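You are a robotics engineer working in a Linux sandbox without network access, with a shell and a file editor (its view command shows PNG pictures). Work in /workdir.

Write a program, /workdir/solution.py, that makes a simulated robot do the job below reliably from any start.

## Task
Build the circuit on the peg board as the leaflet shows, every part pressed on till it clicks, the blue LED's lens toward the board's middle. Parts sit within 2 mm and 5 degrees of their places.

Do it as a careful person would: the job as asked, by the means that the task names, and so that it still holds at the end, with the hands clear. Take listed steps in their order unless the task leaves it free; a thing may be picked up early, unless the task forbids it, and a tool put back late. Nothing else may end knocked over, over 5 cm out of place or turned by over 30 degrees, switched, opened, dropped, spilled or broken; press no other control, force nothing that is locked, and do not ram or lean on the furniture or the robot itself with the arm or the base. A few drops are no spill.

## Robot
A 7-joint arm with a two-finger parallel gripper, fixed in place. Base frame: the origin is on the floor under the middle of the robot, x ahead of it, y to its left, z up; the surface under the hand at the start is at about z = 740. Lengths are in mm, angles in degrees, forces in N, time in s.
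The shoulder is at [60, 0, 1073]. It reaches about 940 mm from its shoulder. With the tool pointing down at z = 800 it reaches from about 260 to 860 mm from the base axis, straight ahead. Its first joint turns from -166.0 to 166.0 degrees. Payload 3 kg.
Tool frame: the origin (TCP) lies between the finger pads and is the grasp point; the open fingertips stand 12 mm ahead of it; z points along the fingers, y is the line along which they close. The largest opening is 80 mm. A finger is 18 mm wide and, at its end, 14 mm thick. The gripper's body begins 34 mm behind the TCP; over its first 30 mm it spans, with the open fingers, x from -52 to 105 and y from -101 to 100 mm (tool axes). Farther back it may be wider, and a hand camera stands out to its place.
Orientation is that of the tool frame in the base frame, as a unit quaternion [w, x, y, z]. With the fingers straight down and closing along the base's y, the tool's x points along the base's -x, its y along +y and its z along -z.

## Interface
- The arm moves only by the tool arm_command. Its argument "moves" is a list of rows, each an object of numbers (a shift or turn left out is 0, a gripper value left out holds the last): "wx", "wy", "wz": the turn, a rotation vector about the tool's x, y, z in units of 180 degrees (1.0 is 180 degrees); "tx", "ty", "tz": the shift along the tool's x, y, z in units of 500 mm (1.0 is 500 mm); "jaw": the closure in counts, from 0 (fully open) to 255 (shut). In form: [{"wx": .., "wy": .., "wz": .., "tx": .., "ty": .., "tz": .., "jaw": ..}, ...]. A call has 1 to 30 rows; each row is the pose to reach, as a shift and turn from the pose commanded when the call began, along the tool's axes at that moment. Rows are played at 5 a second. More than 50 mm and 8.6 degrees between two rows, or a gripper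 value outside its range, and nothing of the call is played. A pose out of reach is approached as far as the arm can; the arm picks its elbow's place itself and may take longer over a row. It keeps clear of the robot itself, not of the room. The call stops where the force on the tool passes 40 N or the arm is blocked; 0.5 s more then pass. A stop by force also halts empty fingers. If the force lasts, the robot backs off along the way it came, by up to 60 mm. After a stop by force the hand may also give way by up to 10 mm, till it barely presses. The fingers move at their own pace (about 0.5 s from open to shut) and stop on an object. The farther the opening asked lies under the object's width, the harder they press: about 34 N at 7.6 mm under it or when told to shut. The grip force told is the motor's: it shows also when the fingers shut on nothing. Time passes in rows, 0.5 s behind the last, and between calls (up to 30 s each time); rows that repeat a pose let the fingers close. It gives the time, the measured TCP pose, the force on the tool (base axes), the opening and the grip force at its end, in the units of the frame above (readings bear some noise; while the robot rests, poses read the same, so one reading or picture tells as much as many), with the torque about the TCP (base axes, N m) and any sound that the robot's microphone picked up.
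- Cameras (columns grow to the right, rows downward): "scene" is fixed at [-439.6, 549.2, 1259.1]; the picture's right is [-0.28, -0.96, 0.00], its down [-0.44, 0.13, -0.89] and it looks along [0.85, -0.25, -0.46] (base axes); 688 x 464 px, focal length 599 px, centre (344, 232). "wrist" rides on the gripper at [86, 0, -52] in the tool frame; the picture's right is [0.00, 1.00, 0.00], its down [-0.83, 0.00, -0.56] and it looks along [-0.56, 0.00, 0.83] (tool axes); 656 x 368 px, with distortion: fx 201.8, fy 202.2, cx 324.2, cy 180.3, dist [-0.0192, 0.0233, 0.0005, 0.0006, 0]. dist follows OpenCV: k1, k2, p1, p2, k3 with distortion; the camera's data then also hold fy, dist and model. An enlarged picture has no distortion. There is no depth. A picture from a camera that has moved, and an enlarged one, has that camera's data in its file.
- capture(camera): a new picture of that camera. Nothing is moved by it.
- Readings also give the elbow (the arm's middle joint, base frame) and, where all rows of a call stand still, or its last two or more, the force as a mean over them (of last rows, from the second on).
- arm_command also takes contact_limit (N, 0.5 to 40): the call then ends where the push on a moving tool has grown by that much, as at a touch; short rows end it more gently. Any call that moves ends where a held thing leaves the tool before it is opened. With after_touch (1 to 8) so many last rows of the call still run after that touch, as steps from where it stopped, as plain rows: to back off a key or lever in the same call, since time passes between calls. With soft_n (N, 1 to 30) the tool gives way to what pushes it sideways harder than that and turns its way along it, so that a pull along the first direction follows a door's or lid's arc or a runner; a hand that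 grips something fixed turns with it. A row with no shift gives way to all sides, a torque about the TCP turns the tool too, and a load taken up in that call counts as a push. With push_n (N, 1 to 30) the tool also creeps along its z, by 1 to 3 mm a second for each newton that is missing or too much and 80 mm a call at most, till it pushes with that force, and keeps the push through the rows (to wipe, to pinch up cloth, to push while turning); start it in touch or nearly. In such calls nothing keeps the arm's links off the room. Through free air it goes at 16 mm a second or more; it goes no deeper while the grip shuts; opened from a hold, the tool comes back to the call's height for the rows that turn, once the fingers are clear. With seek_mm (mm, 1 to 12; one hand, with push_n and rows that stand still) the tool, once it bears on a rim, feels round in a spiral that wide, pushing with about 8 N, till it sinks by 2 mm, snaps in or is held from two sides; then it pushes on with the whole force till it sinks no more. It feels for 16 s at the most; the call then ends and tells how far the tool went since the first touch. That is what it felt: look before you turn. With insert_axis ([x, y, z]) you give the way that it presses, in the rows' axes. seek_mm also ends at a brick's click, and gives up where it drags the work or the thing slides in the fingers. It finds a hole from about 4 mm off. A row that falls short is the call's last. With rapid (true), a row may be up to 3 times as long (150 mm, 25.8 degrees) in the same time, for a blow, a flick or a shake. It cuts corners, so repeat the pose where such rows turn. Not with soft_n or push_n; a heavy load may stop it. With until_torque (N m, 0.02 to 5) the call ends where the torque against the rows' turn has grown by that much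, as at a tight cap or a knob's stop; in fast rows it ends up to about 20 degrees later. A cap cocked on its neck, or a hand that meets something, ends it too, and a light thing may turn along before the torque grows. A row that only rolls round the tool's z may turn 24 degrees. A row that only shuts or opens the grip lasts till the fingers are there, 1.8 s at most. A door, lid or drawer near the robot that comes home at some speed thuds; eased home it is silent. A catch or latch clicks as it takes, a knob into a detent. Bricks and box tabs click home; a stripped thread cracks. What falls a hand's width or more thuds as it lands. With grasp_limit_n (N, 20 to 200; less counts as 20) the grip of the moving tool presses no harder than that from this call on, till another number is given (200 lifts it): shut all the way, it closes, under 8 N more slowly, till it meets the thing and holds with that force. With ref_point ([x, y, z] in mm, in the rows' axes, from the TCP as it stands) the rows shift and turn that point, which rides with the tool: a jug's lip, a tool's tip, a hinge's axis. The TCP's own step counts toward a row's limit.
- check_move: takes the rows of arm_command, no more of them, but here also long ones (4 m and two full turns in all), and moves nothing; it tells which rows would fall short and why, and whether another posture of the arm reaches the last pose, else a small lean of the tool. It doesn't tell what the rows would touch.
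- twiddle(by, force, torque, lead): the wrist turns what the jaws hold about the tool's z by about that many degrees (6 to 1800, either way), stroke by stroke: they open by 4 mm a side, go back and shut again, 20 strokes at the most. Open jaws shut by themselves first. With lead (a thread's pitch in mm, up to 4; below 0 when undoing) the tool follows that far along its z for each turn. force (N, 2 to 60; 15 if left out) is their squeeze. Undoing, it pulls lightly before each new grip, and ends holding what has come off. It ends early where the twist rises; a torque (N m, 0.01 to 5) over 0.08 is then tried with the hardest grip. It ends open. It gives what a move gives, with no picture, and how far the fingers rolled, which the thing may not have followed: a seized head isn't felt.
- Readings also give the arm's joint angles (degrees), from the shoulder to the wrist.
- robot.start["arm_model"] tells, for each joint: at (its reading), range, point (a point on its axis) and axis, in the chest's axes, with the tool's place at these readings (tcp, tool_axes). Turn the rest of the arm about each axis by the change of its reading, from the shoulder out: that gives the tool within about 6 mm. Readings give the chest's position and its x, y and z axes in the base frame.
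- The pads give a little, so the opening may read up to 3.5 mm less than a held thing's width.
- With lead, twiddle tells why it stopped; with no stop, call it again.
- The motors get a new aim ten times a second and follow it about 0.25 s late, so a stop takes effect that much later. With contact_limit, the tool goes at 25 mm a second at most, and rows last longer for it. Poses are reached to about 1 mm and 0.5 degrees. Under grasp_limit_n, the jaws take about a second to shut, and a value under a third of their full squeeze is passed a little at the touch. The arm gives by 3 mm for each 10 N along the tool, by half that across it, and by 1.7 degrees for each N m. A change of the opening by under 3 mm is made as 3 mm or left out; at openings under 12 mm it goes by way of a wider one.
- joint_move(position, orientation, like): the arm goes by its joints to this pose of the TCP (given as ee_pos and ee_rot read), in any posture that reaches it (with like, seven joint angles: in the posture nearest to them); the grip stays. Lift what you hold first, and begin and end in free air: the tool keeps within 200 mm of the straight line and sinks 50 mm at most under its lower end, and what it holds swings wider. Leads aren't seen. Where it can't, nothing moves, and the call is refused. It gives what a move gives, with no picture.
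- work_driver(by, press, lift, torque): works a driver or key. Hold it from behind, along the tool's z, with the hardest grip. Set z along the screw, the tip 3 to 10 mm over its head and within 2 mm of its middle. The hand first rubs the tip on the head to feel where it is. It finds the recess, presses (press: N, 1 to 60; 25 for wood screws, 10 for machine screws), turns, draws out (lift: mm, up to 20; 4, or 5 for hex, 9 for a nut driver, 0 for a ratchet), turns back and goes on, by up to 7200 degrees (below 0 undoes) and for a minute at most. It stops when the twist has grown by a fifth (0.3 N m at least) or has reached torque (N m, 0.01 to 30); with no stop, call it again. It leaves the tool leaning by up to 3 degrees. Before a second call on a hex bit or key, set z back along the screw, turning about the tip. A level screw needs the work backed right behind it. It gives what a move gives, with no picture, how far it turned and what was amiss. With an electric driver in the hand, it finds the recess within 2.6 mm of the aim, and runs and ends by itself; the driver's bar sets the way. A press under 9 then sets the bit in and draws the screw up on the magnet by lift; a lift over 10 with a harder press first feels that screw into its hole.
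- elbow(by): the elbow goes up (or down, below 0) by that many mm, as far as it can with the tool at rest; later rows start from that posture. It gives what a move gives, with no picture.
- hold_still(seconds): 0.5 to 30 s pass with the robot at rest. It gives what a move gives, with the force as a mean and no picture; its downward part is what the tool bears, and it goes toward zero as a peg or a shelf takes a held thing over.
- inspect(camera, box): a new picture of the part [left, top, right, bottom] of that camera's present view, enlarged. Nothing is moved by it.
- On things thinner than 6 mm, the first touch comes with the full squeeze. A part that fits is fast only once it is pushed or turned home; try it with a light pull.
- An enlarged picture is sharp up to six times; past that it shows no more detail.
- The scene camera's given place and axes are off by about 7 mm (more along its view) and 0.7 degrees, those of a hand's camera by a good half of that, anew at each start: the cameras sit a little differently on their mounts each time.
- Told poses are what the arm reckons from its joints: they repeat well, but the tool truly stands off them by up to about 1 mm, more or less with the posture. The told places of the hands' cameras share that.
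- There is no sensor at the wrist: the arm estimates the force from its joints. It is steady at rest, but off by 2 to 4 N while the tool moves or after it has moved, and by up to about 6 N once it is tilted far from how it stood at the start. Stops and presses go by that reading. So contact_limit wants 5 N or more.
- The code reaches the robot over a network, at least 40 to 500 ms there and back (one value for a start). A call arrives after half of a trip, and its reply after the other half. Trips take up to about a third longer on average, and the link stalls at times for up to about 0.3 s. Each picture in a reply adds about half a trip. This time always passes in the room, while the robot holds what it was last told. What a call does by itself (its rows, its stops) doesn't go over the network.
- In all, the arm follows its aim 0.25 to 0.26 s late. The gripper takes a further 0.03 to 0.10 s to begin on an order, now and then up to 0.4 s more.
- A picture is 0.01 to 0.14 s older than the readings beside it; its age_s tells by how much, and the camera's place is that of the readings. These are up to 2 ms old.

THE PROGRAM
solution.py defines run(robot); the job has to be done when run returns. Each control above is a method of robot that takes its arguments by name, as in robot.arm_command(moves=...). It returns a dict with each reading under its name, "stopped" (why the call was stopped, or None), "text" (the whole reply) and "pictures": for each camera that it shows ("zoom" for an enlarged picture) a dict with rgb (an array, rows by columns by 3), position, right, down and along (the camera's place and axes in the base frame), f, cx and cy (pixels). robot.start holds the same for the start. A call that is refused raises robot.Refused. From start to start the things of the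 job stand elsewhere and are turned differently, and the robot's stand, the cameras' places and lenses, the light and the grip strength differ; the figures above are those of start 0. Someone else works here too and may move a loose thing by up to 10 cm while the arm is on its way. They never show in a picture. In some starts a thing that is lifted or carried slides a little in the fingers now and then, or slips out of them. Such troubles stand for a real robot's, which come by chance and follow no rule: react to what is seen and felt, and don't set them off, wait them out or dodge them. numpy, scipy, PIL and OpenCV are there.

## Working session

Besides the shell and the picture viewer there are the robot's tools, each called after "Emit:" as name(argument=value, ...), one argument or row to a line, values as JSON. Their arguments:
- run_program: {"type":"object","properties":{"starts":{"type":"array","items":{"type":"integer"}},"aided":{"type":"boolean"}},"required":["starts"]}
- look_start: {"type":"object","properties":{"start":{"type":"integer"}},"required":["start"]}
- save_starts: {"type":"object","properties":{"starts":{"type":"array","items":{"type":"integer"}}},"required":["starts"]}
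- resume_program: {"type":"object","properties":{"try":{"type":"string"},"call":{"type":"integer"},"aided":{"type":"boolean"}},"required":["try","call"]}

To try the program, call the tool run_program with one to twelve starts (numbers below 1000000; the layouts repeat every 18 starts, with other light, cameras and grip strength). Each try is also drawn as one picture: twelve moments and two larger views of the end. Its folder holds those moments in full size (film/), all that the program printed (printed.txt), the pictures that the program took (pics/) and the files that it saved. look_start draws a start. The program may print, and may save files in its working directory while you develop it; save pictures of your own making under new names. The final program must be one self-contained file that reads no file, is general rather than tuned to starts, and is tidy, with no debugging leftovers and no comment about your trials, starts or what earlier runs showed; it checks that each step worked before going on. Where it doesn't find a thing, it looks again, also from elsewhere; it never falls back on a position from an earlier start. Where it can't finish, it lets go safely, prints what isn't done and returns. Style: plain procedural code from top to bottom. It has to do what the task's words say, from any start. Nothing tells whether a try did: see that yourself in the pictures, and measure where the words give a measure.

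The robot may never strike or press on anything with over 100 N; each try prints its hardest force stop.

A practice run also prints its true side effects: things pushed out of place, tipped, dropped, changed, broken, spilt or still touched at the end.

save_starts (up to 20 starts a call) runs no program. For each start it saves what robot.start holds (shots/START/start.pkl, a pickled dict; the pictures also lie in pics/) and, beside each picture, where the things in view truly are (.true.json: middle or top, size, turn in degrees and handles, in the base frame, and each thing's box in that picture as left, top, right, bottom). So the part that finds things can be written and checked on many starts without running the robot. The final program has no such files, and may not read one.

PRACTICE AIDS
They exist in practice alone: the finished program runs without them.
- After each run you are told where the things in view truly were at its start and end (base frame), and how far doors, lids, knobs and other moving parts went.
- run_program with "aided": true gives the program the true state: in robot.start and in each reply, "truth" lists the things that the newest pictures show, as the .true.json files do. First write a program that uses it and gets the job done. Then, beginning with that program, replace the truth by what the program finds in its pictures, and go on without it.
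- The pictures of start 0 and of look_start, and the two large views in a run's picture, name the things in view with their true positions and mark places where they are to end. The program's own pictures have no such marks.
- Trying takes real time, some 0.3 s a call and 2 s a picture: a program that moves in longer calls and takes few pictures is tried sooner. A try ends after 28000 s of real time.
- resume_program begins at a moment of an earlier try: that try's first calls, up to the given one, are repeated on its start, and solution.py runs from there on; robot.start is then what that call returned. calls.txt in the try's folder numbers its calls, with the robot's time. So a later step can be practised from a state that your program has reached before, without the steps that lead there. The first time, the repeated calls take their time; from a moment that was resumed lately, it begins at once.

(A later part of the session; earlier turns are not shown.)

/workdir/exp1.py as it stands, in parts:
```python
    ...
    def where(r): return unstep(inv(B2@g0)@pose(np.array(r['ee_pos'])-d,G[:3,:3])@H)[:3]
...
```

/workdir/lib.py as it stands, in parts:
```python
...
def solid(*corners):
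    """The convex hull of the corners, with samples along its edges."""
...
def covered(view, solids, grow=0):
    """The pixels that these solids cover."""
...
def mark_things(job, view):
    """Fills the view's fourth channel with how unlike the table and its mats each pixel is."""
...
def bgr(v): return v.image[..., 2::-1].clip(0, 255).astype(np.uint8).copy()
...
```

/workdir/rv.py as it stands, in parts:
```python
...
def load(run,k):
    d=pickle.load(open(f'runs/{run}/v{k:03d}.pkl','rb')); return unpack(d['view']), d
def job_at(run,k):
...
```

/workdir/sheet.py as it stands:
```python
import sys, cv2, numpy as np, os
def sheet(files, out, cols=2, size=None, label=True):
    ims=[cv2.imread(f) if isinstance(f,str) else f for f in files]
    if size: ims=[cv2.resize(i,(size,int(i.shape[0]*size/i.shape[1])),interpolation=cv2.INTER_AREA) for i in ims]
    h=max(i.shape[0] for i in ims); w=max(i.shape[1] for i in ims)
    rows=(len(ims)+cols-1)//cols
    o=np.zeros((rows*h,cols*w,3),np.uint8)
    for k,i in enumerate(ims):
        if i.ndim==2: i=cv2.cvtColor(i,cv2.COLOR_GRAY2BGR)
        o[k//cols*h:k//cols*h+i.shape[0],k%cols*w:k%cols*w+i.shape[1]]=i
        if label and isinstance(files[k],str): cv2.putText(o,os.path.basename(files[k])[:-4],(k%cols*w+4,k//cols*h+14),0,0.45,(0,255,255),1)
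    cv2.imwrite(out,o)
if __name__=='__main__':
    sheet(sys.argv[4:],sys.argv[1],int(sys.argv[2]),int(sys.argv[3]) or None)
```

```bash
cd /workdir && head -22 runs/027_start21/log.txt | cut -c1-160; head -12 runs/027_start21/scans.txt | sed 's/\[\[.*\]\], \[/ [/' | cut -c1-220; cat > t40.py <<'EOF'
from rv import *
from sheet import sheet
run=sys.argv[1]; job,_=job_at(run,int(sys.argv[2])); ims=[]
print([(g.colour.round(2),np.ptp(g.solid.corners,axis=0).round()) for g in job.grounds],job.white)
for k in sys.argv[3:]:
    v=load(run,int(k))[0]; mark_things(job,v); im=bgr(v)
    for g in job.grounds:
        m=np.uint8(covered(v,[g.solid])); cv2.drawContours(im,cv2.findContours(m,cv2.RETR_LIST,cv2.CHAIN_APPROX_NONE)[0],-1,(0,255,255),1)
    ims+=[im,cv2.cvtColor((v.image[...,3]*np.where(v.known,1,.4)).astype(np.uint8),cv2.COLOR_GRAY2BGR)]
sheet(ims,'view/a.jpg',2,656)
EOF
python rv.py 027_start21 7 14;python t40.py 027_start21 12 8 10 35
```

```text
15 calibrate 0.98 [ 1.8  -0.08 -0.07 -0.68 -0.24 -0.04] [0. 0. 0. 0. 0. 0.]
18 calibrate 0.97 [-0.47  1.38  0.35 -0.03  0.07  0.04] [-2.39  0.24  0.08  0.47  0.08  0.53]
22 calibrate 0.99 [ 0.08  0.73 -0.13 -0.17 -0.08 -0.03] [-2.96  1.99 -2.99  0.45  0.4   0.22]
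26 calibrate 0.98 [ 0.32  0.06 -0.18 -0.13 -0.09 -0.02] [-2.27  1.72 -2.73  0.39  0.25  0.32]
33 calibrate 0.98 [ 0.34  0.03  0.07 -0.07  0.07  0.01] [-2.17  1.72 -2.66  0.39  0.18  0.36]
41 board 0.96 [-0.11  0.1   0.38  0.05 -0.01 -0.  ]
181 hunt 31 fuse [877.5  296.85 748.67] share 0.2 [(-69, 53), (-43, 140), (-42, 139), (-37, 156), (-65, 49), (-36, 125), (-30, 116), (-34, 133), (-49, 53), (-34
234 hunt 35 switch [ 673.74 -181.74  755.16] share 0.29 [(-56, 49), (-11, 106), (-16, 106), (-32, 149), (-52, 46), (-27, 91), (-22, 105), (-30, 157), (-44, 46),
251 elbow [-11.   0. -38. 117.  -2.  68. -16.] [-11.   0. -38. 117.  -2.  68. -16.]
279 hunt 37 LED [ 549.48 -222.26  753.7 ] share 0.85 [(48, 6), (90, 37), (100, 37), (88, 176), (165, 4), (82, 37), (80, 37), (88, 176), (147, 4), (84, 37), (91,
279 excess {'two-stud link': -2, 'switch': 1, 'fuse': 1, 'resistor': 3, 'lamp': 1, 'motor': 1, 'capacitor': 2}
293 elbow [-11.   0. -38. 117.  -2.  69. -16.] [-11.   0. -38. 117.  -2.  69. -16.]
398 hunt 57 resistor [588.65 389.21 761.22] share 0.15 [(-123, 65), (-64, 133), (-64, 129), (-66, 130), (-112, 50), (-56, 105), (-43, 98), (-59, 128), (-97, 53)
428 hunt 59 resistor [874.2  295.22 749.21] share 0.21 [(-67, 51), (-44, 142), (-41, 134), (-37, 156), (-53, 53), (-36, 129), (-40, 107), (-35, 131), (-46, 53),
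464 hunt 61 resistor [800.63 159.69 748.66] share 0.52 [(-7, 50), (-12, 47), (8, 123), (0, 126), (12, 50), (4, 47), (22, 61), (4, 125), (12, 51), (8, 47), (31, 
502 hunt 63 switch [ 673.7  -181.66  754.73] share 0.28 [(-63, 45), (-12, 105), (-14, 106), (-31, 165), (-51, 46), (-26, 89), (-23, 105), (-35, 125), (-36, 45),
515 elbow [-10.   0. -39. 117.  -2.  69. -16.] [-10.   0. -39. 117.  -2.  69. -16.]
539 hunt 65 fuse [ 415.56 -367.53  751.34] share 0.84 [(50, 6), (89, 37), (99, 37), (88, 174), (161, 4), (87, 37), (83, 37), (88, 176), (146, 3), (91, 38), (89,
540 stock 14 of 20 clutter 5 grounds 3 lacking {'two-stud link': -1, 'switch': 1, 'resistor': 2, 'lamp': 1, 'motor': 1, 'capacitor': 2}
554 board 0.99 [ 0.22  0.14  0.35  0.    0.   -0.01]
556 board 0.98 [-0.32 -0.33  0.15  0.01 -0.01  0.01]
556 TOPGRIP resistor none
(11, 2,  [240.41432606814956, 240.41432606814956], [])
(13, 2,  [77.78174593052023, 77.78174593052023], [])
(15, 2,  [194.19338401614718, 194.19338401614718], [('two-stud link', 71)])
(17, 2,  [87.39626834045796, 87.39626834045796], [])
(19, 2,  [80.02604313191237, 80.02604313191237], [])
(21, 2,  [122.35441469212105, 122.35441469212105], [('six-stud link', 9), ('three-stud link', 5)])
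(23, 2,  [123.71944629994525, 123.71944629994525], [('six-stud link', 3), ('three-stud link', 3)])
(25, 2,  [109.1312742322002, 109.1312742322002], [('two-stud link', 5), ('two-stud link', 1), ('two-stud link', 1), ('two-stud link', 1)])
(27, 2,  [77.78174593052023, 77.78174593052023], [('three-stud link', 2)])
(29, 2,  [113.13708498984761, 113.13708498984761], [('battery', 0)])
(31, 2,  [113.13708498984761, 113.13708498984761], [])
(33, 2,  [197.09191019244298, 197.09191019244298], [('two-stud link', 72)])
007 n 0 t 27 f 324 [639.  38. 854.] 0 0
008 n 0 t 30 f 205 [ 499.   29. 1139.] 0 0
009 n 0 t 32 f 205 [ 471.  288. 1070.] 0 0
010 n 0 t 35 f 205 [ 505. -231. 1070.] 0 0
011 n 0 t 39 f 394 [ 570. -143. 1072.] 0 0
012 n 0 t 42 f 394 [ 404. -403. 1072.] 0 0
013 n 0 t 49 f 905 [ 610. -201.  856.] 0 0
014 n 0 t 50 f 896 [640. -91. 856.] 0 0
[(array([0.9 , 1.01, 1.1 ], dtype=float32), array([ 620., 1236.,   20.])), (array([1.1 , 1.01, 0.9 ], dtype=float32), array([320., 223.,  20.])), (array([1.07, 1.  , 0.93], dtype=float32), array([274., 529.,  20.]))] [1.08 1.   0.92]
```

View /workdir/view/a.jpg

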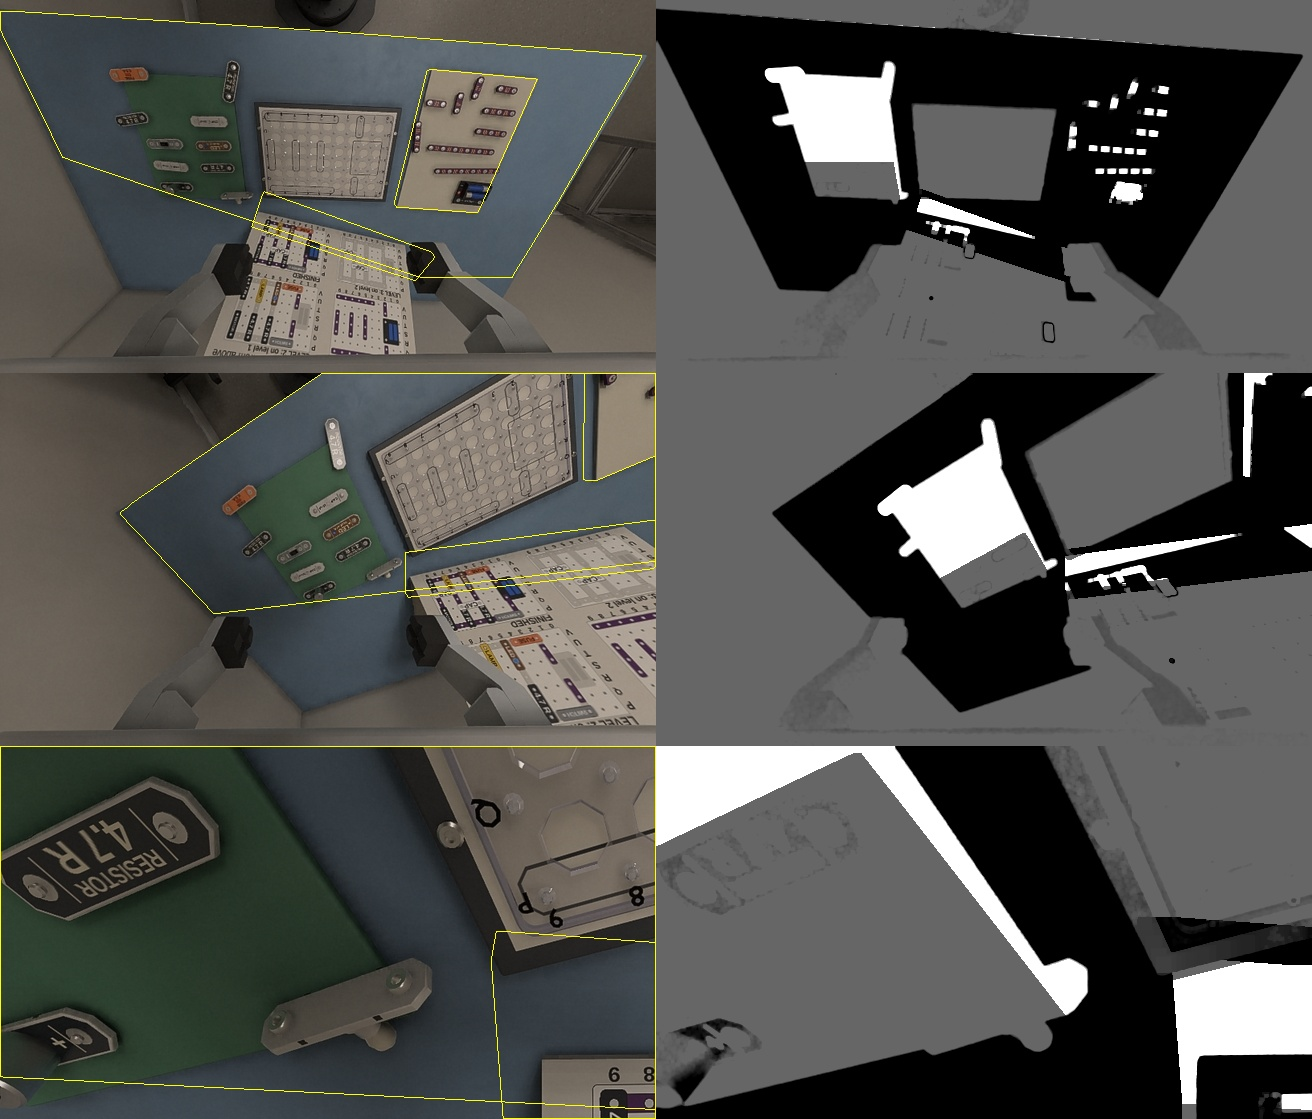

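```bash
cd /workdir && wc -l src/*.py && cat mk.sh && cat src/f_table.py
```

```text
   66 src/a_geom.py
  106 src/b_shapes.py
  145 src/c_arm.py
  167 src/d_pics.py
  133 src/e_board.py
  144 src/f_table.py
   55 src/g_travel.py
   90 src/h_parts.py
  205 src/i_find.py
  101 src/i_hunt.py
  163 src/j_plan.py
  220 src/k_act.py
  168 src/y_job.py
 1763 total
#!/bin/bash
# ./mk.sh: lib.py + solution.py with logging; ./mk.sh final: the clean program
cd /workdir
cat src/[a-y]*.py dev.py > lib.py
if [ "$1" = final ]; then cat src/[a-y]*.py | grep -v '#dbg$' > solution.py; elif [ "$1" = dev ]; then cp lib.py solution.py; elif [ -n "$1" ]; then cat lib.py $1 > solution.py; fi
true


# ---------------------------------------------------------------- the table

MAT = 6.0
LEAFLET = SimpleNamespace(edges=marks(rectangle(210, 148.5, 0, 148.5), 0, LIGHT, gap=8),
                          solids=[solid(prism(rectangle(210, 148.5, 0, 148.5), -0.3, -4))])
SPAN = (720, 400)


def hue_of(rgb):
    """Colour without brightness."""
    shares = rgb[..., :3] + 4
    return 3 * shares / shares.sum(-1, keepdims=True)


def usual(colours):
    """The colour that most of these pixels have."""
    some = colours[::1 + len(colours) // 400]
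    near = norm(some[:, None] - some, axis=2) < 0.08
    return np.median(some[near[np.argmax(near.sum(1))]], 0)


def on_plan(job, mask, scale):
    """The points of the table for which a mask over its plan is set."""
    return apply(job.plan, np.c_[np.argwhere(mask)[:, ::-1] / scale - SPAN, np.zeros(mask.sum())])


def plan_mask(job, solids, scale, grow=0):
    mask = np.zeros((int(2 * SPAN[1] * scale), int(2 * SPAN[0] * scale)), np.uint8)
    for s in solids:
        corners = (apply(inv(job.plan), s.corners)[:, :2] + SPAN) * scale
        cv2.fillConvexPoly(mask, cv2.convexHull(np.round(corners).astype(np.int32)), 1)
    return cv2.dilate(mask, np.ones((2 * round(grow * scale) + 1,) * 2, np.uint8)) > 0


def find_leaflet(job, views):
    """The leaflet and its stand as a solid: behind the board, a long foot where all views show paper."""
    frame, half, scale = job.plan @ pose((0, 250, 0)), (450, 250), 0.4
    paper = np.min([np.where(valid, cv2.dilate(np.log(image[..., 0] + 10), np.ones((5, 5))), 9)
                    for image, valid in (top_view(view, frame, half, scale) for view in views)], 0)
    paper[paper == 9] = np.median(paper[paper < 9])
    peaks = []
    for angle in range(-44, 45, 2):
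        def strip(*shape):
            return cv2.filter2D(paper, -1, stencil(rectangle(*shape), angle, scale))
        inside = np.min([strip(25, 8, x, 10) for x in (-183, -65, 65, 183)], 0)
        outside = np.max([strip(205, 3, 0, -12), strip(6, 10, -228, 0), strip(6, 10, 228, 0)], 0)
        peaks.append(peak(inside - outside, frame, half, scale, angle))
    foot = max(peaks, key=lambda p: p[0])[1] @ pose((0, -7, 5.5)) @ turn("x", 60)
    fits = [fit(views, LEAFLET, foot @ pose((x, 0, 0)), (14, 10, 6, 4, 3), (0.1, 3, 0.1, 100, 3, 3)) for x in (0, 18, -18, 36, -36)]
    sheet = max(fits, key=lambda f: f[1])[0]
    corners = apply(sheet, prism(rectangle(212, 150, 0, 148), 0))
    return solid(corners, np.c_[corners[:, :2] - np.outer(corners[:, 2] - job.table, sheet[:2, 2]) / 2, np.full(4, job.table)])


def find_grounds(job, views, scale=0.5):
    """The table top and the mats on it, each as a solid with its colour."""
    image, valid = 0, False
    for view in views[::-1]:
        view.clear[covered(view, [job.leaflet], 3)] = 0
        layer, seen = top_view(view, job.plan @ lift(MAT), SPAN, scale)
        image, valid = np.where(seen[..., None], layer, image), valid | seen
    hue = hue_of(cv2.GaussianBlur(image, (0, 0), 1))
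    board = placed(job.board, BOARD.solids)
    job.white = usual(hue[valid & plan_mask(job, board, scale)])
    valid &= ~plan_mask(job, board, scale, 6)
    grounds, rest, top = [], valid & plan_mask(job, board, scale, 70), job.table
    for _ in range(3):
        colour = usual(hue[rest])
        alike = valid & (norm(hue - colour, axis=2) < max(0.04, 0.45 * norm(colour - job.white)))
        count, labels, sizes, _ = cv2.connectedComponentsWithStats(
            cv2.morphologyEx(alike.astype(np.uint8), cv2.MORPH_OPEN, np.ones((3, 3))), connectivity=4)
        areas = sizes[1:, 4] / scale ** 2
        if count < 2 or areas.max() < 15000:
            break
        keep = 1 + np.flatnonzero(areas > 5000 if not grounds else areas == areas.max())
        points = on_plan(job, np.isin(labels, keep), scale)[:, :2].astype(np.float32)
        outline = cv2.boxPoints(cv2.minAreaRect(points)) if grounds else cv2.convexHull(points)[:, 0]
        grounds.append(SimpleNamespace(solid=solid(prism(outline, top, top - 20)), colour=colour, top=top))
        if len(grounds) == 1:
            valid &= plan_mask(job, [grounds[0].solid], scale, 10)
            rest = valid & plan_mask(job, board, scale, 280) & ~alike
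        else:
            rest &= ~plan_mask(job, [grounds[-1].solid], scale, 4)
        top = job.table + MAT
    return grounds


def find_walls(job):
    """A wall along each edge of the table that faces neither the robot nor the scene camera."""
    corners = cv2.boxPoints(cv2.minAreaRect(np.float32(job.grounds[0].solid.corners[:, :2])))
    watchers = np.array([job.shoulder, job.robot.start["pictures"]["scene"]["position"]])[:, :2]
    walls = []
    for a, b in zip(corners, np.roll(corners, -1, 0)):
        out = 200 * unit(a + b - 2 * corners.mean(0))
        if ((watchers - a) @ out < 0).all():
            walls.append(solid(prism(np.array([a, b, b + out, a + out]), job.table, job.table + 600)))
    return walls


def look_over_table(job):
    """Wide views from over the board and from either side of it."""
    views = []
    for aside, distance in ((0, 470), (-250, 400), (250, 400)):
        target = apply(job.plan, np.r_[(aside, -90) + min(job.doubt, 3) * job.dice.uniform(-20, 20, 2), 0])
        target[:2] += max(0, 430 - radius(job, target)) * job.plan[:2, 1]
        move(job, camera_at(job, target, distance, 0, 8), 80)
        unwind(job)
        views.append(look(job, [target], 1))
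    return views


def square(side):
    return np.ones((2 * int(side / 2) + 1,) * 2, np.uint8)


def mark_things(job, view):
    """Fills the view's fourth channel with how unlike the table and its mats each pixel is."""
    smooth = cv2.GaussianBlur(view.image, (0, 0), 0.8)
    hue, shade = hue_of(smooth), smooth[..., :3].mean(2)
    scale = view.f / (view.pose[2, 3] - job.table)
    table, *mats = [np.uint8(covered(view, [ground.solid])) for ground in job.grounds]
    view.known = (table > 0) & (view.clear > 0)
    view.known &= ~covered(view, [job.leaflet] + placed(job.board, BOARD.solids), round(scale))
    places = [cv2.erode(sum(mats, 0 * table), square(16 * scale)) == 0] + [cv2.dilate(m, square(10 * scale)) > 0 for m in mats]
    unlike = np.full(view.clear.shape, np.inf)
    for ground, there in zip(job.grounds, places):
        vivid = norm(ground.colour - job.white)
        off = norm(hue - ground.colour, axis=2) / max(0.14, vivid)
        bare = there & view.known & (off < 0.3)
        if vivid < 0.14 and bare.sum() > 500:
            black = np.float32((off < 1.3) * (1.7 - 3.3 * shade / np.median(shade[bare])))
            off = np.maximum(off, cv2.morphologyEx(black, cv2.MORPH_OPEN, square(5 * scale)))  # but no strip of shadow
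        unlike = np.minimum(unlike, np.where(there, off, np.inf))
    keep_things(view, np.clip((unlike - 0.35) / 0.5, 0, 1), scale)


def keep_things(view, thing, scale):
    """Stores a map of things as the view's fourth channel, without specks and holes."""
    sealed = cv2.morphologyEx(np.uint8((thing > 0.4) & view.known), cv2.MORPH_CLOSE, square(2 * scale))
    _, labels, sizes, _ = cv2.connectedComponentsWithStats(1 - sealed, connectivity=4)
    inner = cv2.erode(np.uint8((labels == 0) | (sizes[labels, 4] < 500 * scale ** 2)), square(3))
    view.image[..., 3] = 255 * cv2.morphologyEx(np.maximum(thing, inner), cv2.MORPH_OPEN, square(3))
```

```bash
cd /workdir && cat src/y_job.py
```

```text
# ---------------------------------------------------------------- the job


def new_job(robot):
    start = robot.start
    model = {key: np.array(value) for key, value in start["arm_model"].items()}
    chest = np.array(start["chest position"])
    return SimpleNamespace(robot=robot, reading=start, aim=told_pose(start), shift=np.zeros(3), heard="",
                           correction=np.eye(4), arm_model=model, chest=chest, shoulder=chest + (60, 0, 0),
                           table=TABLE, reached={}, loose=[], clutter=[], strays=[], load=None, todo=places_of_circuit(), done=[],
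                           failed=[], doubt=0, dice=np.random.default_rng(0))


def prepare(job):
    """Finds the board, calibrates the hand camera on it, and takes stock of the table."""
    for _ in range(3):
        found = find_board(job)
        if not found:
            return False
        job.board, view = found
        if calibrate(job, view):
            break
    else:
        return False
    facing = azimuth(job, job.board[:3, 3])
    job.plan = pose((*job.board[:2, 3], job.table)) @ turn("z", facing - 90)
    twist = (heading(job.board[:3, 1]) - facing + 60) % 180 - 60
    target = job.board[:3, 3] - apply(turn("z", facing + twist), (40, 0, 0))
    job.perches = [inv(job.board) @ camera_at(job, target, 270, twist, 10, aside) for aside in (60, -60)]
    take_stock(job)
    job.reference = look_over_board(job)
    return True


def take_stock(job):
    """Finds the leaflet, the mats and the loose parts on the table."""
    views = look_over_table(job)
    if sight_board(job, views[:1]) is None and follow_board(job):
        views = look_over_table(job)
    job.leaflet = find_leaflet(job, views)
    job.grounds = find_grounds(job, views)
    job.tall = [job.leaflet] + find_walls(job)
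    survey(job, views)
    if any(lacking(job, place.kind) < 0 for place in job.todo):
        note("excess", {p.kind.name: lacking(job, p.kind) for p in job.todo if lacking(job, p.kind)})  #dbg
        survey(job, views)
    note("stock", len(job.loose), "of", len(job.todo), "clutter", len(job.clutter), "grounds", len(job.grounds), "lacking", {p.kind.name: lacking(job, p.kind) for p in job.todo if lacking(job, p.kind)})  #dbg


def search_board(job, scale=0.5):
    """Finds the parts that lie loose on the board or on its rim; what else has changed there is kept clear of."""
    job.loose, job.strays = [part for part in job.loose if not on_board(job, part)], []
    views = look_over_board(job, 50)
    if not (views and job.reference):
        return
    note("search", _LOG["k"] - 1, "ref", job.reference[0].k)  #dbg
    for view, before in zip(views, job.reference):
        mark_changes(job, view, before)
    frame, half = job.board @ lift(2), np.array((210, 170))
    shown = unexplained(views, solids_of(job.loose), frame, half, scale).max(0) > 0
    for blob in blobs_of(cv2.morphologyEx(np.uint8(shown), cv2.MORPH_CLOSE, square(14 * scale)), 150 * scale ** 2)[:4]:
        patch = np.c_[np.argwhere(blob)[:, ::-1] / scale - half, np.zeros(blob.sum())]
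        if (np.abs(patch[:, :2]) < (150, 108)).all(1).any():
            patch = apply(frame, patch)
            reach = max(55, norm(patch - patch.mean(0), axis=1).max() + 15)
            if not hunt(job, look_from_two_sides(job, patch.mean(0) + (0, 0, 10), (reach, reach)), patch):
                job.strays.append(solid(patch, patch + (0, 0, 20)))
    note("searched board", [(p.kind.name, p.pose[:3, 3].round().tolist(), round(tilt_of(p.pose))) for p in job.loose if on_board(job, p)], "strays", len(job.strays))  #dbg


def shown_on(job, views, place):
    """Whether the views show the part at its place on the board."""
    model = SimpleNamespace(edges=place.kind.print.edges,
                            solids=place.kind.solids + solids_of(job.done, inv(place.pose)))
    T = job.board @ place.pose
    found, share = fit(views, model, T, (2, 1, 0.6), (0.1, 0.1, 0.5, 3, 3, 0.1)) if views else (T, 0)
    error = unstep(inv(T) @ found)
    note("  check", round(share, 2), error[[0, 1, 2, 5]], place.name)  #dbg
    return share > 0.4 and norm(error[:2]) < 2 and abs(error[5]) < 3


def sits(job, views, place):
    """Whether the part sits at its place, by these views or else by closer ones."""
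    middle = apply(job.board @ place.pose, (0, place.kind.middle, 0))
    return shown_on(job, views, place) or shown_on(job, look_from_two_sides(job, middle, (55, 55)), place)


def mount(job, place, grip):
    """Fetches a part and presses it on at its place."""
    if not (pick(job, grip) and press_on(job)):
        note("not placed", job.load and job.reading["opening"], str(job.reading["stopped"])[:60], tool_pose(job)[:3, 3].round())  #dbg
        if job.load and holding(job):
            set_down(job)
        job.load = None
        return False
    views, place.pose = look_over_board(job), grip.seat
    if not sits(job, views, place):
        return False
    job.done.append(place)
    job.todo = [other for other in job.todo if other is not place]
    if job.strays or any(on_board(job, part) for part in job.loose):
        for before in job.reference:
            before.clear[covered(before, solids_of([place], before.board), 10)] = 0
    else:
        job.reference = views
    return True


def transfer(job, parts):
    """Lays one of these parts flat on a free spot. None if none of them can be gripped."""
    grip = plan_transfer(job, parts)
    if grip: note("== transfer", grip.kind.name, grip.part.pose[:3, 3].round(), "tilt", round(tilt_of(grip.part.pose)), grip.hold.axis, grip.hold.centre, grip.opening, "cost", round(grip.cost, 1), "lean", round(180 - tilt_of(grip.tool)))  #dbg
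    return grip and pick(job, grip) and set_down(job)


def advance(job, places):
    """One step toward filling these places. False if it went wrong."""
    went = transfer(job, [part for part in job.loose if on_board(job, part)])
    if went is not None:
        return went
    for place in places:
        grip = plan_direct(job, place)
        if grip:
            note("== direct", place.name, grip.part.pose[:3, 3].round(), grip.hold.centre[0], grip.opening)  #dbg
            return mount(job, place, grip)
    if min(room_over(job, job.board, place) for place in places) < 4 and shift_board(job):
        return True
    wanted = [part for part in job.loose if any(part.kind is place.kind for place in places)]
    in_the_way = [part for part in job.loose if part.kind is OVERTURNED or not any(part is other for other in wanted)
                  and (wanted or job.clutter) and clearance(solids_of([part]), solids_of(wanted) + job.clutter, 25) < 25]
    for parts in [[part] for part in wanted + in_the_way]:
        went = transfer(job, parts)
        if went is not None:
            return went
    note("== no plan", [place.name for place in places])  #dbg
    return False


def build(job):
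    """Fills the places level by level; after a mishap it finds out again where everything is."""
    tries = 0
    while job.todo and tries < 14 and job.doubt < 8:
        tries, count = tries + 1, len(job.todo)
        if not advance(job, [place for place in job.todo if place.level == job.todo[0].level]):
            job.doubt += 1
            rise(job)
        if len(job.todo) < count:
            tries, job.doubt = 0, 0
        elif any(lacking(job, place.kind) > 0 for place in job.todo) or job.doubt > 1:
            search_board(job)
            if any(lacking(job, place.kind) > 0 for place in job.todo) or job.doubt > 1:
                take_stock(job)


def run(robot):
    job = new_job(robot)
    try:
        if prepare(job):
            build(job)
            job.todo += [place for place in job.done if not sits(job, job.reference, place)]
    except robot.Refused as refusal:
        print(f"The robot refused a call: {refusal}")
        if job.load:
            set_down(job)
    move(job, lift(max(0, job.table + 250 - aim_of(job)[2, 3])) @ aim_of(job), 80)
    print("Not done: " + ", ".join(place.name for place in job.todo) if job.todo else "The circuit is built.")
```

```bash
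cd /workdir && cat src/a_geom.py src/b_shapes.py src/c_arm.py
```

```text
"""Builds the press-stud circuit of the leaflet on the peg board.

The hand camera is calibrated on the board. Then the parts are fetched level by level: each is
measured where it lies, laid flat first if it cannot be taken as it is, measured again in the
fingers over its place, seated, pressed till it snaps, and checked. Lengths are in mm, angles in
degrees, poses are 4 x 4 matrices in the robot's base frame.
"""
from itertools import product
from types import SimpleNamespace

import cv2
import numpy as np
from numpy.linalg import inv, norm
from scipy.optimize import least_squares
from scipy.spatial import ConvexHull
from scipy.spatial.transform import Rotation

# ---------------------------------------------------------------- poses


def pose(position=(0, 0, 0), rotation=None):
    T = np.eye(4)
    T[:3, 3] = position
    if rotation is not None:
        T[:3, :3] = rotation
    return T


def step(v):
    """Pose from a shift and a rotation vector."""
    return pose(v[:3], cv2.Rodrigues(np.radians(np.array(v[3:6], float)))[0])


def unstep(T):
    return np.r_[T[:3, 3], Rotation.from_matrix(T[:3, :3]).as_rotvec(degrees=True)]


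def turn(axis, angle):
    return step(np.r_[0, 0, 0, angle * np.eye(3)["xyz".index(axis)]])


def lift(height):
    return pose((0, 0, height))


def apply(T, points):
    return np.asarray(points, float) @ T[:3, :3].T + T[:3, 3]


def unit(v):
    return v / (norm(v, axis=-1, keepdims=True) + 1e-9)


def heading(v):
    return float(np.degrees(np.arctan2(v[1], v[0])))


def angle_between(a, b):
    return float(np.degrees(np.arctan2(norm(np.cross(a, b)), np.dot(a, b))))


def tilt_of(T):
    return angle_between(T[:3, 2], (0, 0, 1))


DOWN = turn("y", 180)


# ---------------------------------------------------------------- shapes
# A solid is convex. An edge sample lies between two faces and shows where just one of them faces
# the camera; its tint weighs the picture's channels so that the inner side reads higher.

EDGE = np.dtype([("at", float, 3), ("along", float, 3), ("out", float, 3), ("faces", float, (2, 3)),
                 ("tint", float, 4), ("width", float)])
RED, GREEN, BLUE, THING = np.eye(4)
LIGHT = (RED + GREEN + BLUE) / 3


def rectangle(hx, hy, x=0.0, y=0.0):
    return np.array([(hx, -hy), (hx, hy), (-hx, hy), (-hx, -hy)]) + np.array((x, y), float)


def octagon(hx, hy, cut, x=0.0, y=0.0):
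    half = np.array([(hx, cut - hy), (hx, hy - cut), (hx - cut, hy), (cut - hx, hy)])
    return np.vstack([half, -half]) + np.array((x, y), float)


def circle(r, x=0.0, y=0.0, sides=16):
    angles = np.arange(sides) * 2 * np.pi / sides
    return np.stack([x + r * np.cos(angles), y + r * np.sin(angles)], 1)


def prism(outline, *heights):
    return np.vstack([np.c_[outline, np.full(len(outline), z)] for z in heights])


def spaced(a, b, gap):
    count = max(1, round(norm(b - a) / gap))
    return a + np.outer((np.arange(count) + 0.5) / count, b - a)


def marks(outline, z, tint, width=0.0, gap=2.0, up=1):
    """Samples along a printed outline (anticlockwise) or stroke that faces up or down; width makes it a drawn line."""
    corners = prism(np.asarray(outline, float), z)
    pairs = zip(corners, np.roll(corners, -1, 0)) if len(corners) > 2 else [corners]
    return np.array([(at, unit(b - a), np.cross(unit(b - a), (0, 0, 1)), ((0, 0, up), (0, 0, -up)), tint, width)
                     for a, b in pairs for at in spaced(a, b, gap)], EDGE)


def solid(*corners):
    """The convex hull of the corners, with samples along its edges."""
    hull = ConvexHull(np.vstack(corners))
    gap, rows = max(3.0, np.ptp(hull.points, axis=0).max() / 50), []
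    for i, j in ((i, j) for i, row in enumerate(hull.neighbors) for j in row if i < j):
        faces = hull.equations[[i, j], :3]
        if faces[0] @ faces[1] < 0.999:
            a, b = hull.points[np.intersect1d(hull.simplices[i], hull.simplices[j])]
            rows += [(at, unit(b - a), unit(faces.sum(0)), faces, THING, 0) for at in spaced(a, b, gap)]
    edges, corners = np.array(rows, EDGE), hull.points[hull.vertices]
    return SimpleNamespace(corners=corners, points=np.vstack([corners, edges["at"]]), edges=edges,
                           planes=np.unique(hull.equations.round(4), axis=0))


def placed(T, solids):
    back = inv(T)
    return [SimpleNamespace(corners=apply(T, s.corners), points=apply(T, s.points), planes=s.planes @ back)
            for s in solids]


def crossings(solids, points, eye):
    """Whether the solids lie before, and behind, each point as seen from the eye."""
    planes = np.vstack([s.planes for s in solids])
    firsts = np.cumsum([0] + [len(s.planes) for s in solids[:-1]])
    height = points @ planes[:, :3].T + planes[:, 3] + 0.1
    rate = (eye - points) @ planes[:, :3].T + 1e-9
    enter = np.maximum.reduceat(np.where(rate < 0, -height / rate, -np.inf), firsts, 1)
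    leave = np.minimum.reduceat(np.where(rate > 0, -height / rate, np.inf), firsts, 1)
    return ((enter < leave) & (leave > 0) & (enter < 1)).any(1), ((enter < leave) & (enter < 0)).any(1)


def outside(s, points):
    """How far the points lie outside a solid; below zero inside it."""
    return (np.atleast_2d(points) @ s.planes[:, :3].T + s.planes[:, 3]).max(1)


def clearance(these, those, enough=10.0):
    """The least distance between two sets of solids, as far as it is under enough."""
    low, high = np.array([s.corners.min(0) for s in those]), np.array([s.corners.max(0) for s in those])
    for s in these:
        for k in np.flatnonzero(((low < s.corners.max(0) + enough) & (high > s.corners.min(0) - enough)).all(1)):
            enough = min(enough, outside(those[k], s.points).min(), outside(s, those[k].points).min())
            if enough < 0:
                return enough
    return enough


# ---------------------------------------------------------------- the hand

MOUNT = pose((86.2, 0, -52.4)) @ turn("y", -34.2) @ turn("z", 90)
FINGER = [solid(prism(rectangle(8.2, 7, 0, 7), 12), prism(rectangle(9, 7.5, 0, 7.5), -7)),
          solid(prism(rectangle(9, 3.8, 0, 11.2), -6), prism(rectangle(10.5, 6.3, 0, 20.3), -23)),
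          solid(prism(rectangle(10.5, 7.8, 0, 18.8), -22, -35))]
BODY = [solid(prism(rectangle(22, 101), -34, -107)),
        solid(prism(rectangle(53, 45), -45, -107)),
        solid(prism(rectangle(33, 32, 63), -48), prism(rectangle(39, 32, 69), -67, -107)),
        solid(prism(circle(46), -107), prism(circle(62), -170, -270))]
STRAIGHTEST_ELBOW = 33.0


def fingers(T, opening):
    finger = pose((0, opening / 2, 0))
    return placed(T @ finger, FINGER) + placed(T @ turn("z", 180) @ finger, FINGER)


# ---------------------------------------------------------------- the arm


def told_pose(reading):
    w, x, y, z = reading["ee_rot"]
    return pose(reading["ee_pos"], Rotation.from_quat([x, y, z, w]).as_matrix())


def tool_pose(job):
    """Where the tool is, in the frame that the hand camera measures in."""
    return pose(-job.shift) @ told_pose(job.reading)


def azimuth(job, point):
    return heading(np.asarray(point)[:2] - job.shoulder[:2])


def radius(job, point):
    return float(norm(np.asarray(point)[:2] - job.shoulder[:2]))


def lean_and_twist(job, T):
    """A tool orientation as a lean from straight down, and a twist within the wrist's range."""
    axis = np.cross((0, 0, -1), T[:3, 2])
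    lean = axis / max(norm(axis), 1e-9) * angle_between((0, 0, -1), T[:3, 2])
    upright = inv(step(np.r_[0, 0, 0, lean])) @ T @ DOWN
    facing = azimuth(job, T[:3, 3])
    return lean, facing + (heading(upright[:3, 0]) - facing + 135) % 360 - 135


def line(job, A, B, stride=45.0):
    """Poses from A (left out) to B, spaced as the arm's rows may be."""
    (lean_a, twist_a), (lean_b, twist_b) = lean_and_twist(job, A), lean_and_twist(job, B)
    turned = norm(lean_b - lean_a) + abs(twist_b - twist_a)
    count = max(1, int(np.ceil(max(norm(B[:3, 3] - A[:3, 3]) / stride, turned / min(8.0, stride)))))
    poses = []
    for f in np.arange(1, count + 1) / count:
        place = (1 - f) * A[:3, 3] + f * B[:3, 3]
        lean, twist = (1 - f) * lean_a + f * lean_b, (1 - f) * twist_a + f * twist_b
        poses.append(step(np.r_[place, lean]) @ turn("z", twist) @ DOWN)
    return poses


def aim_of(job):
    return pose(-job.shift) @ job.aim


def play(job, poses, opening=None, pressing=False, **options):
    """Runs the tool through poses. False if the arm was stopped or fell short."""
    for first in range(0, len(poses), 21):
        chunk = [pose(job.shift) @ T for T in poses[first:first + 21]]
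        rows = []
        for T in chunk:
            v = unstep(inv(job.aim) @ T) / (500, 500, 500, 180, 180, 180)
            rows.append(dict(zip(("tx", "ty", "tz", "wx", "wy", "wz"), map(float, v))))
            if opening is not None:
                rows[-1]["jaw"] = int(np.clip(round(255 * (1 - opening / 80)), 0, 255))
        job.reading = job.robot.arm_command(moves=rows, **options)
        job.heard += str(job.reading.get("heard", ""))
        job.aim = chunk[-1]
        miss = unstep(inv(job.aim) @ told_pose(job.reading))
        job.miss = miss  #dbg
        if job.reading["stopped"] and "asked" not in job.reading["stopped"]: note("STOP", job.reading["stopped"][:70], tool_pose(job)[:3, 3], miss[:3], job.reading["ft_force"], len(chunk), job.heard)  #dbg
        short = not pressing and (norm(miss[:3]) > 3.5 or norm(miss[3:]) > 2)
        if job.reading["stopped"] or short:
            job.aim = told_pose(job.reading)
            return False
    return True


def move(job, T, opening=None, stride=45.0, **options):
    return play(job, line(job, aim_of(job), T, stride) + [T], opening, **options)


def settle(job, T):
    """Moves to T and trims away the error that the joints' friction leaves."""
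    goal = T
    for _ in range(4):
        if not move(job, goal, stride=10):
            return False
        miss = unstep(inv(tool_pose(job)) @ T)
        if norm(miss[:2]) < 0.35 and abs(miss[2]) < 0.6 and norm(miss[3:]) < 0.35:
            break
        goal = goal @ step(0.8 * miss)
    return True


def set_jaws(job, opening, **options):
    play(job, [aim_of(job)] * 3, opening, pressing=True, **options)


def arm_pose(job, joints):
    """The tool's pose at these joint angles, and each joint's axis and a point on it."""
    model = job.arm_model
    T, axes, points = pose(job.chest), [], []
    for angle, at, point, axis in zip(joints, model["at"], model["point"], model["axis"]):
        axes.append(T[:3, :3] @ axis)
        points.append(apply(T, point))
        R = cv2.Rodrigues(np.radians(angle - at) * np.array(axis))[0]
        T = T @ pose(point - R @ point, R)
    return T @ pose(model["tcp"], np.transpose(model["tool_axes"])), np.array(axes), np.array(points)


def posture(job, T):
    """The height of the wrist's underside in an elbow-up posture that reaches T with room to spare, or None."""
    low, high = np.transpose(job.arm_model["range"]) + [[4], [-4]]
    low[3] = STRAIGHTEST_ELBOW
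    facing = azimuth(job, T[:3, 3])
    joints = np.clip([facing, 35, 0, 95, 0, 50, facing - lean_and_twist(job, T)[1]], low, high)
    before = np.inf
    for _ in range(40):
        now, axes, points = arm_pose(job, joints)
        spin = cv2.Rodrigues(T[:3, :3] @ now[:3, :3].T)[0].ravel()
        error = np.r_[T[:3, 3] - now[:3, 3], 300 * spin]
        if norm(error) < 1:
            return points[5, 2] + min(0, 90 * axes[5, 2]) - 52
        if abs(before - norm(error)) < 0.01 * norm(error):
            break
        before = norm(error)
        J = np.hstack([np.cross(axes, now[:3, 3] - points), 300 * axes]).T
        push = J.T @ error
        weight = np.where(((joints <= low) & (push < 0)) | ((joints >= high) & (push > 0)), 0.0, 1.0)
        weight[2] *= 0.05
        change = np.degrees(weight * (J.T @ np.linalg.solve((J * weight) @ J.T + 100 * np.eye(6), error)))
        joints = np.clip(joints + change * min(1, 20 / (np.abs(change).max() + 1e-9)), low, high)
        if abs(joints[2]) > 25:
            break
    return None


def unwind(job):
    """The upper arm winds round as the tool goes about, and the elbow sags. High over the table, this undoes it."""
    joints, facing = job.reading["joint angles"], azimuth(job, job.aim[:3, 3])
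    if abs(joints[2]) > 20:
        like = [facing, 0, 0, joints[3], 0, joints[5], facing - lean_and_twist(job, job.aim)[1]]
        here = job.reading
        try:
            job.reading = job.robot.joint_move(position=here["ee_pos"], orientation=here["ee_rot"], like=list(map(float, like)))
        except job.robot.Refused:
            note("unwind refused")  #dbg
            return
        note("unwind", np.round(joints), np.round(job.reading["joint angles"]), job.reading["stopped"], unstep(inv(job.aim) @ told_pose(job.reading)))  #dbg
        job.aim = told_pose(job.reading if job.reading["stopped"] else here)
```

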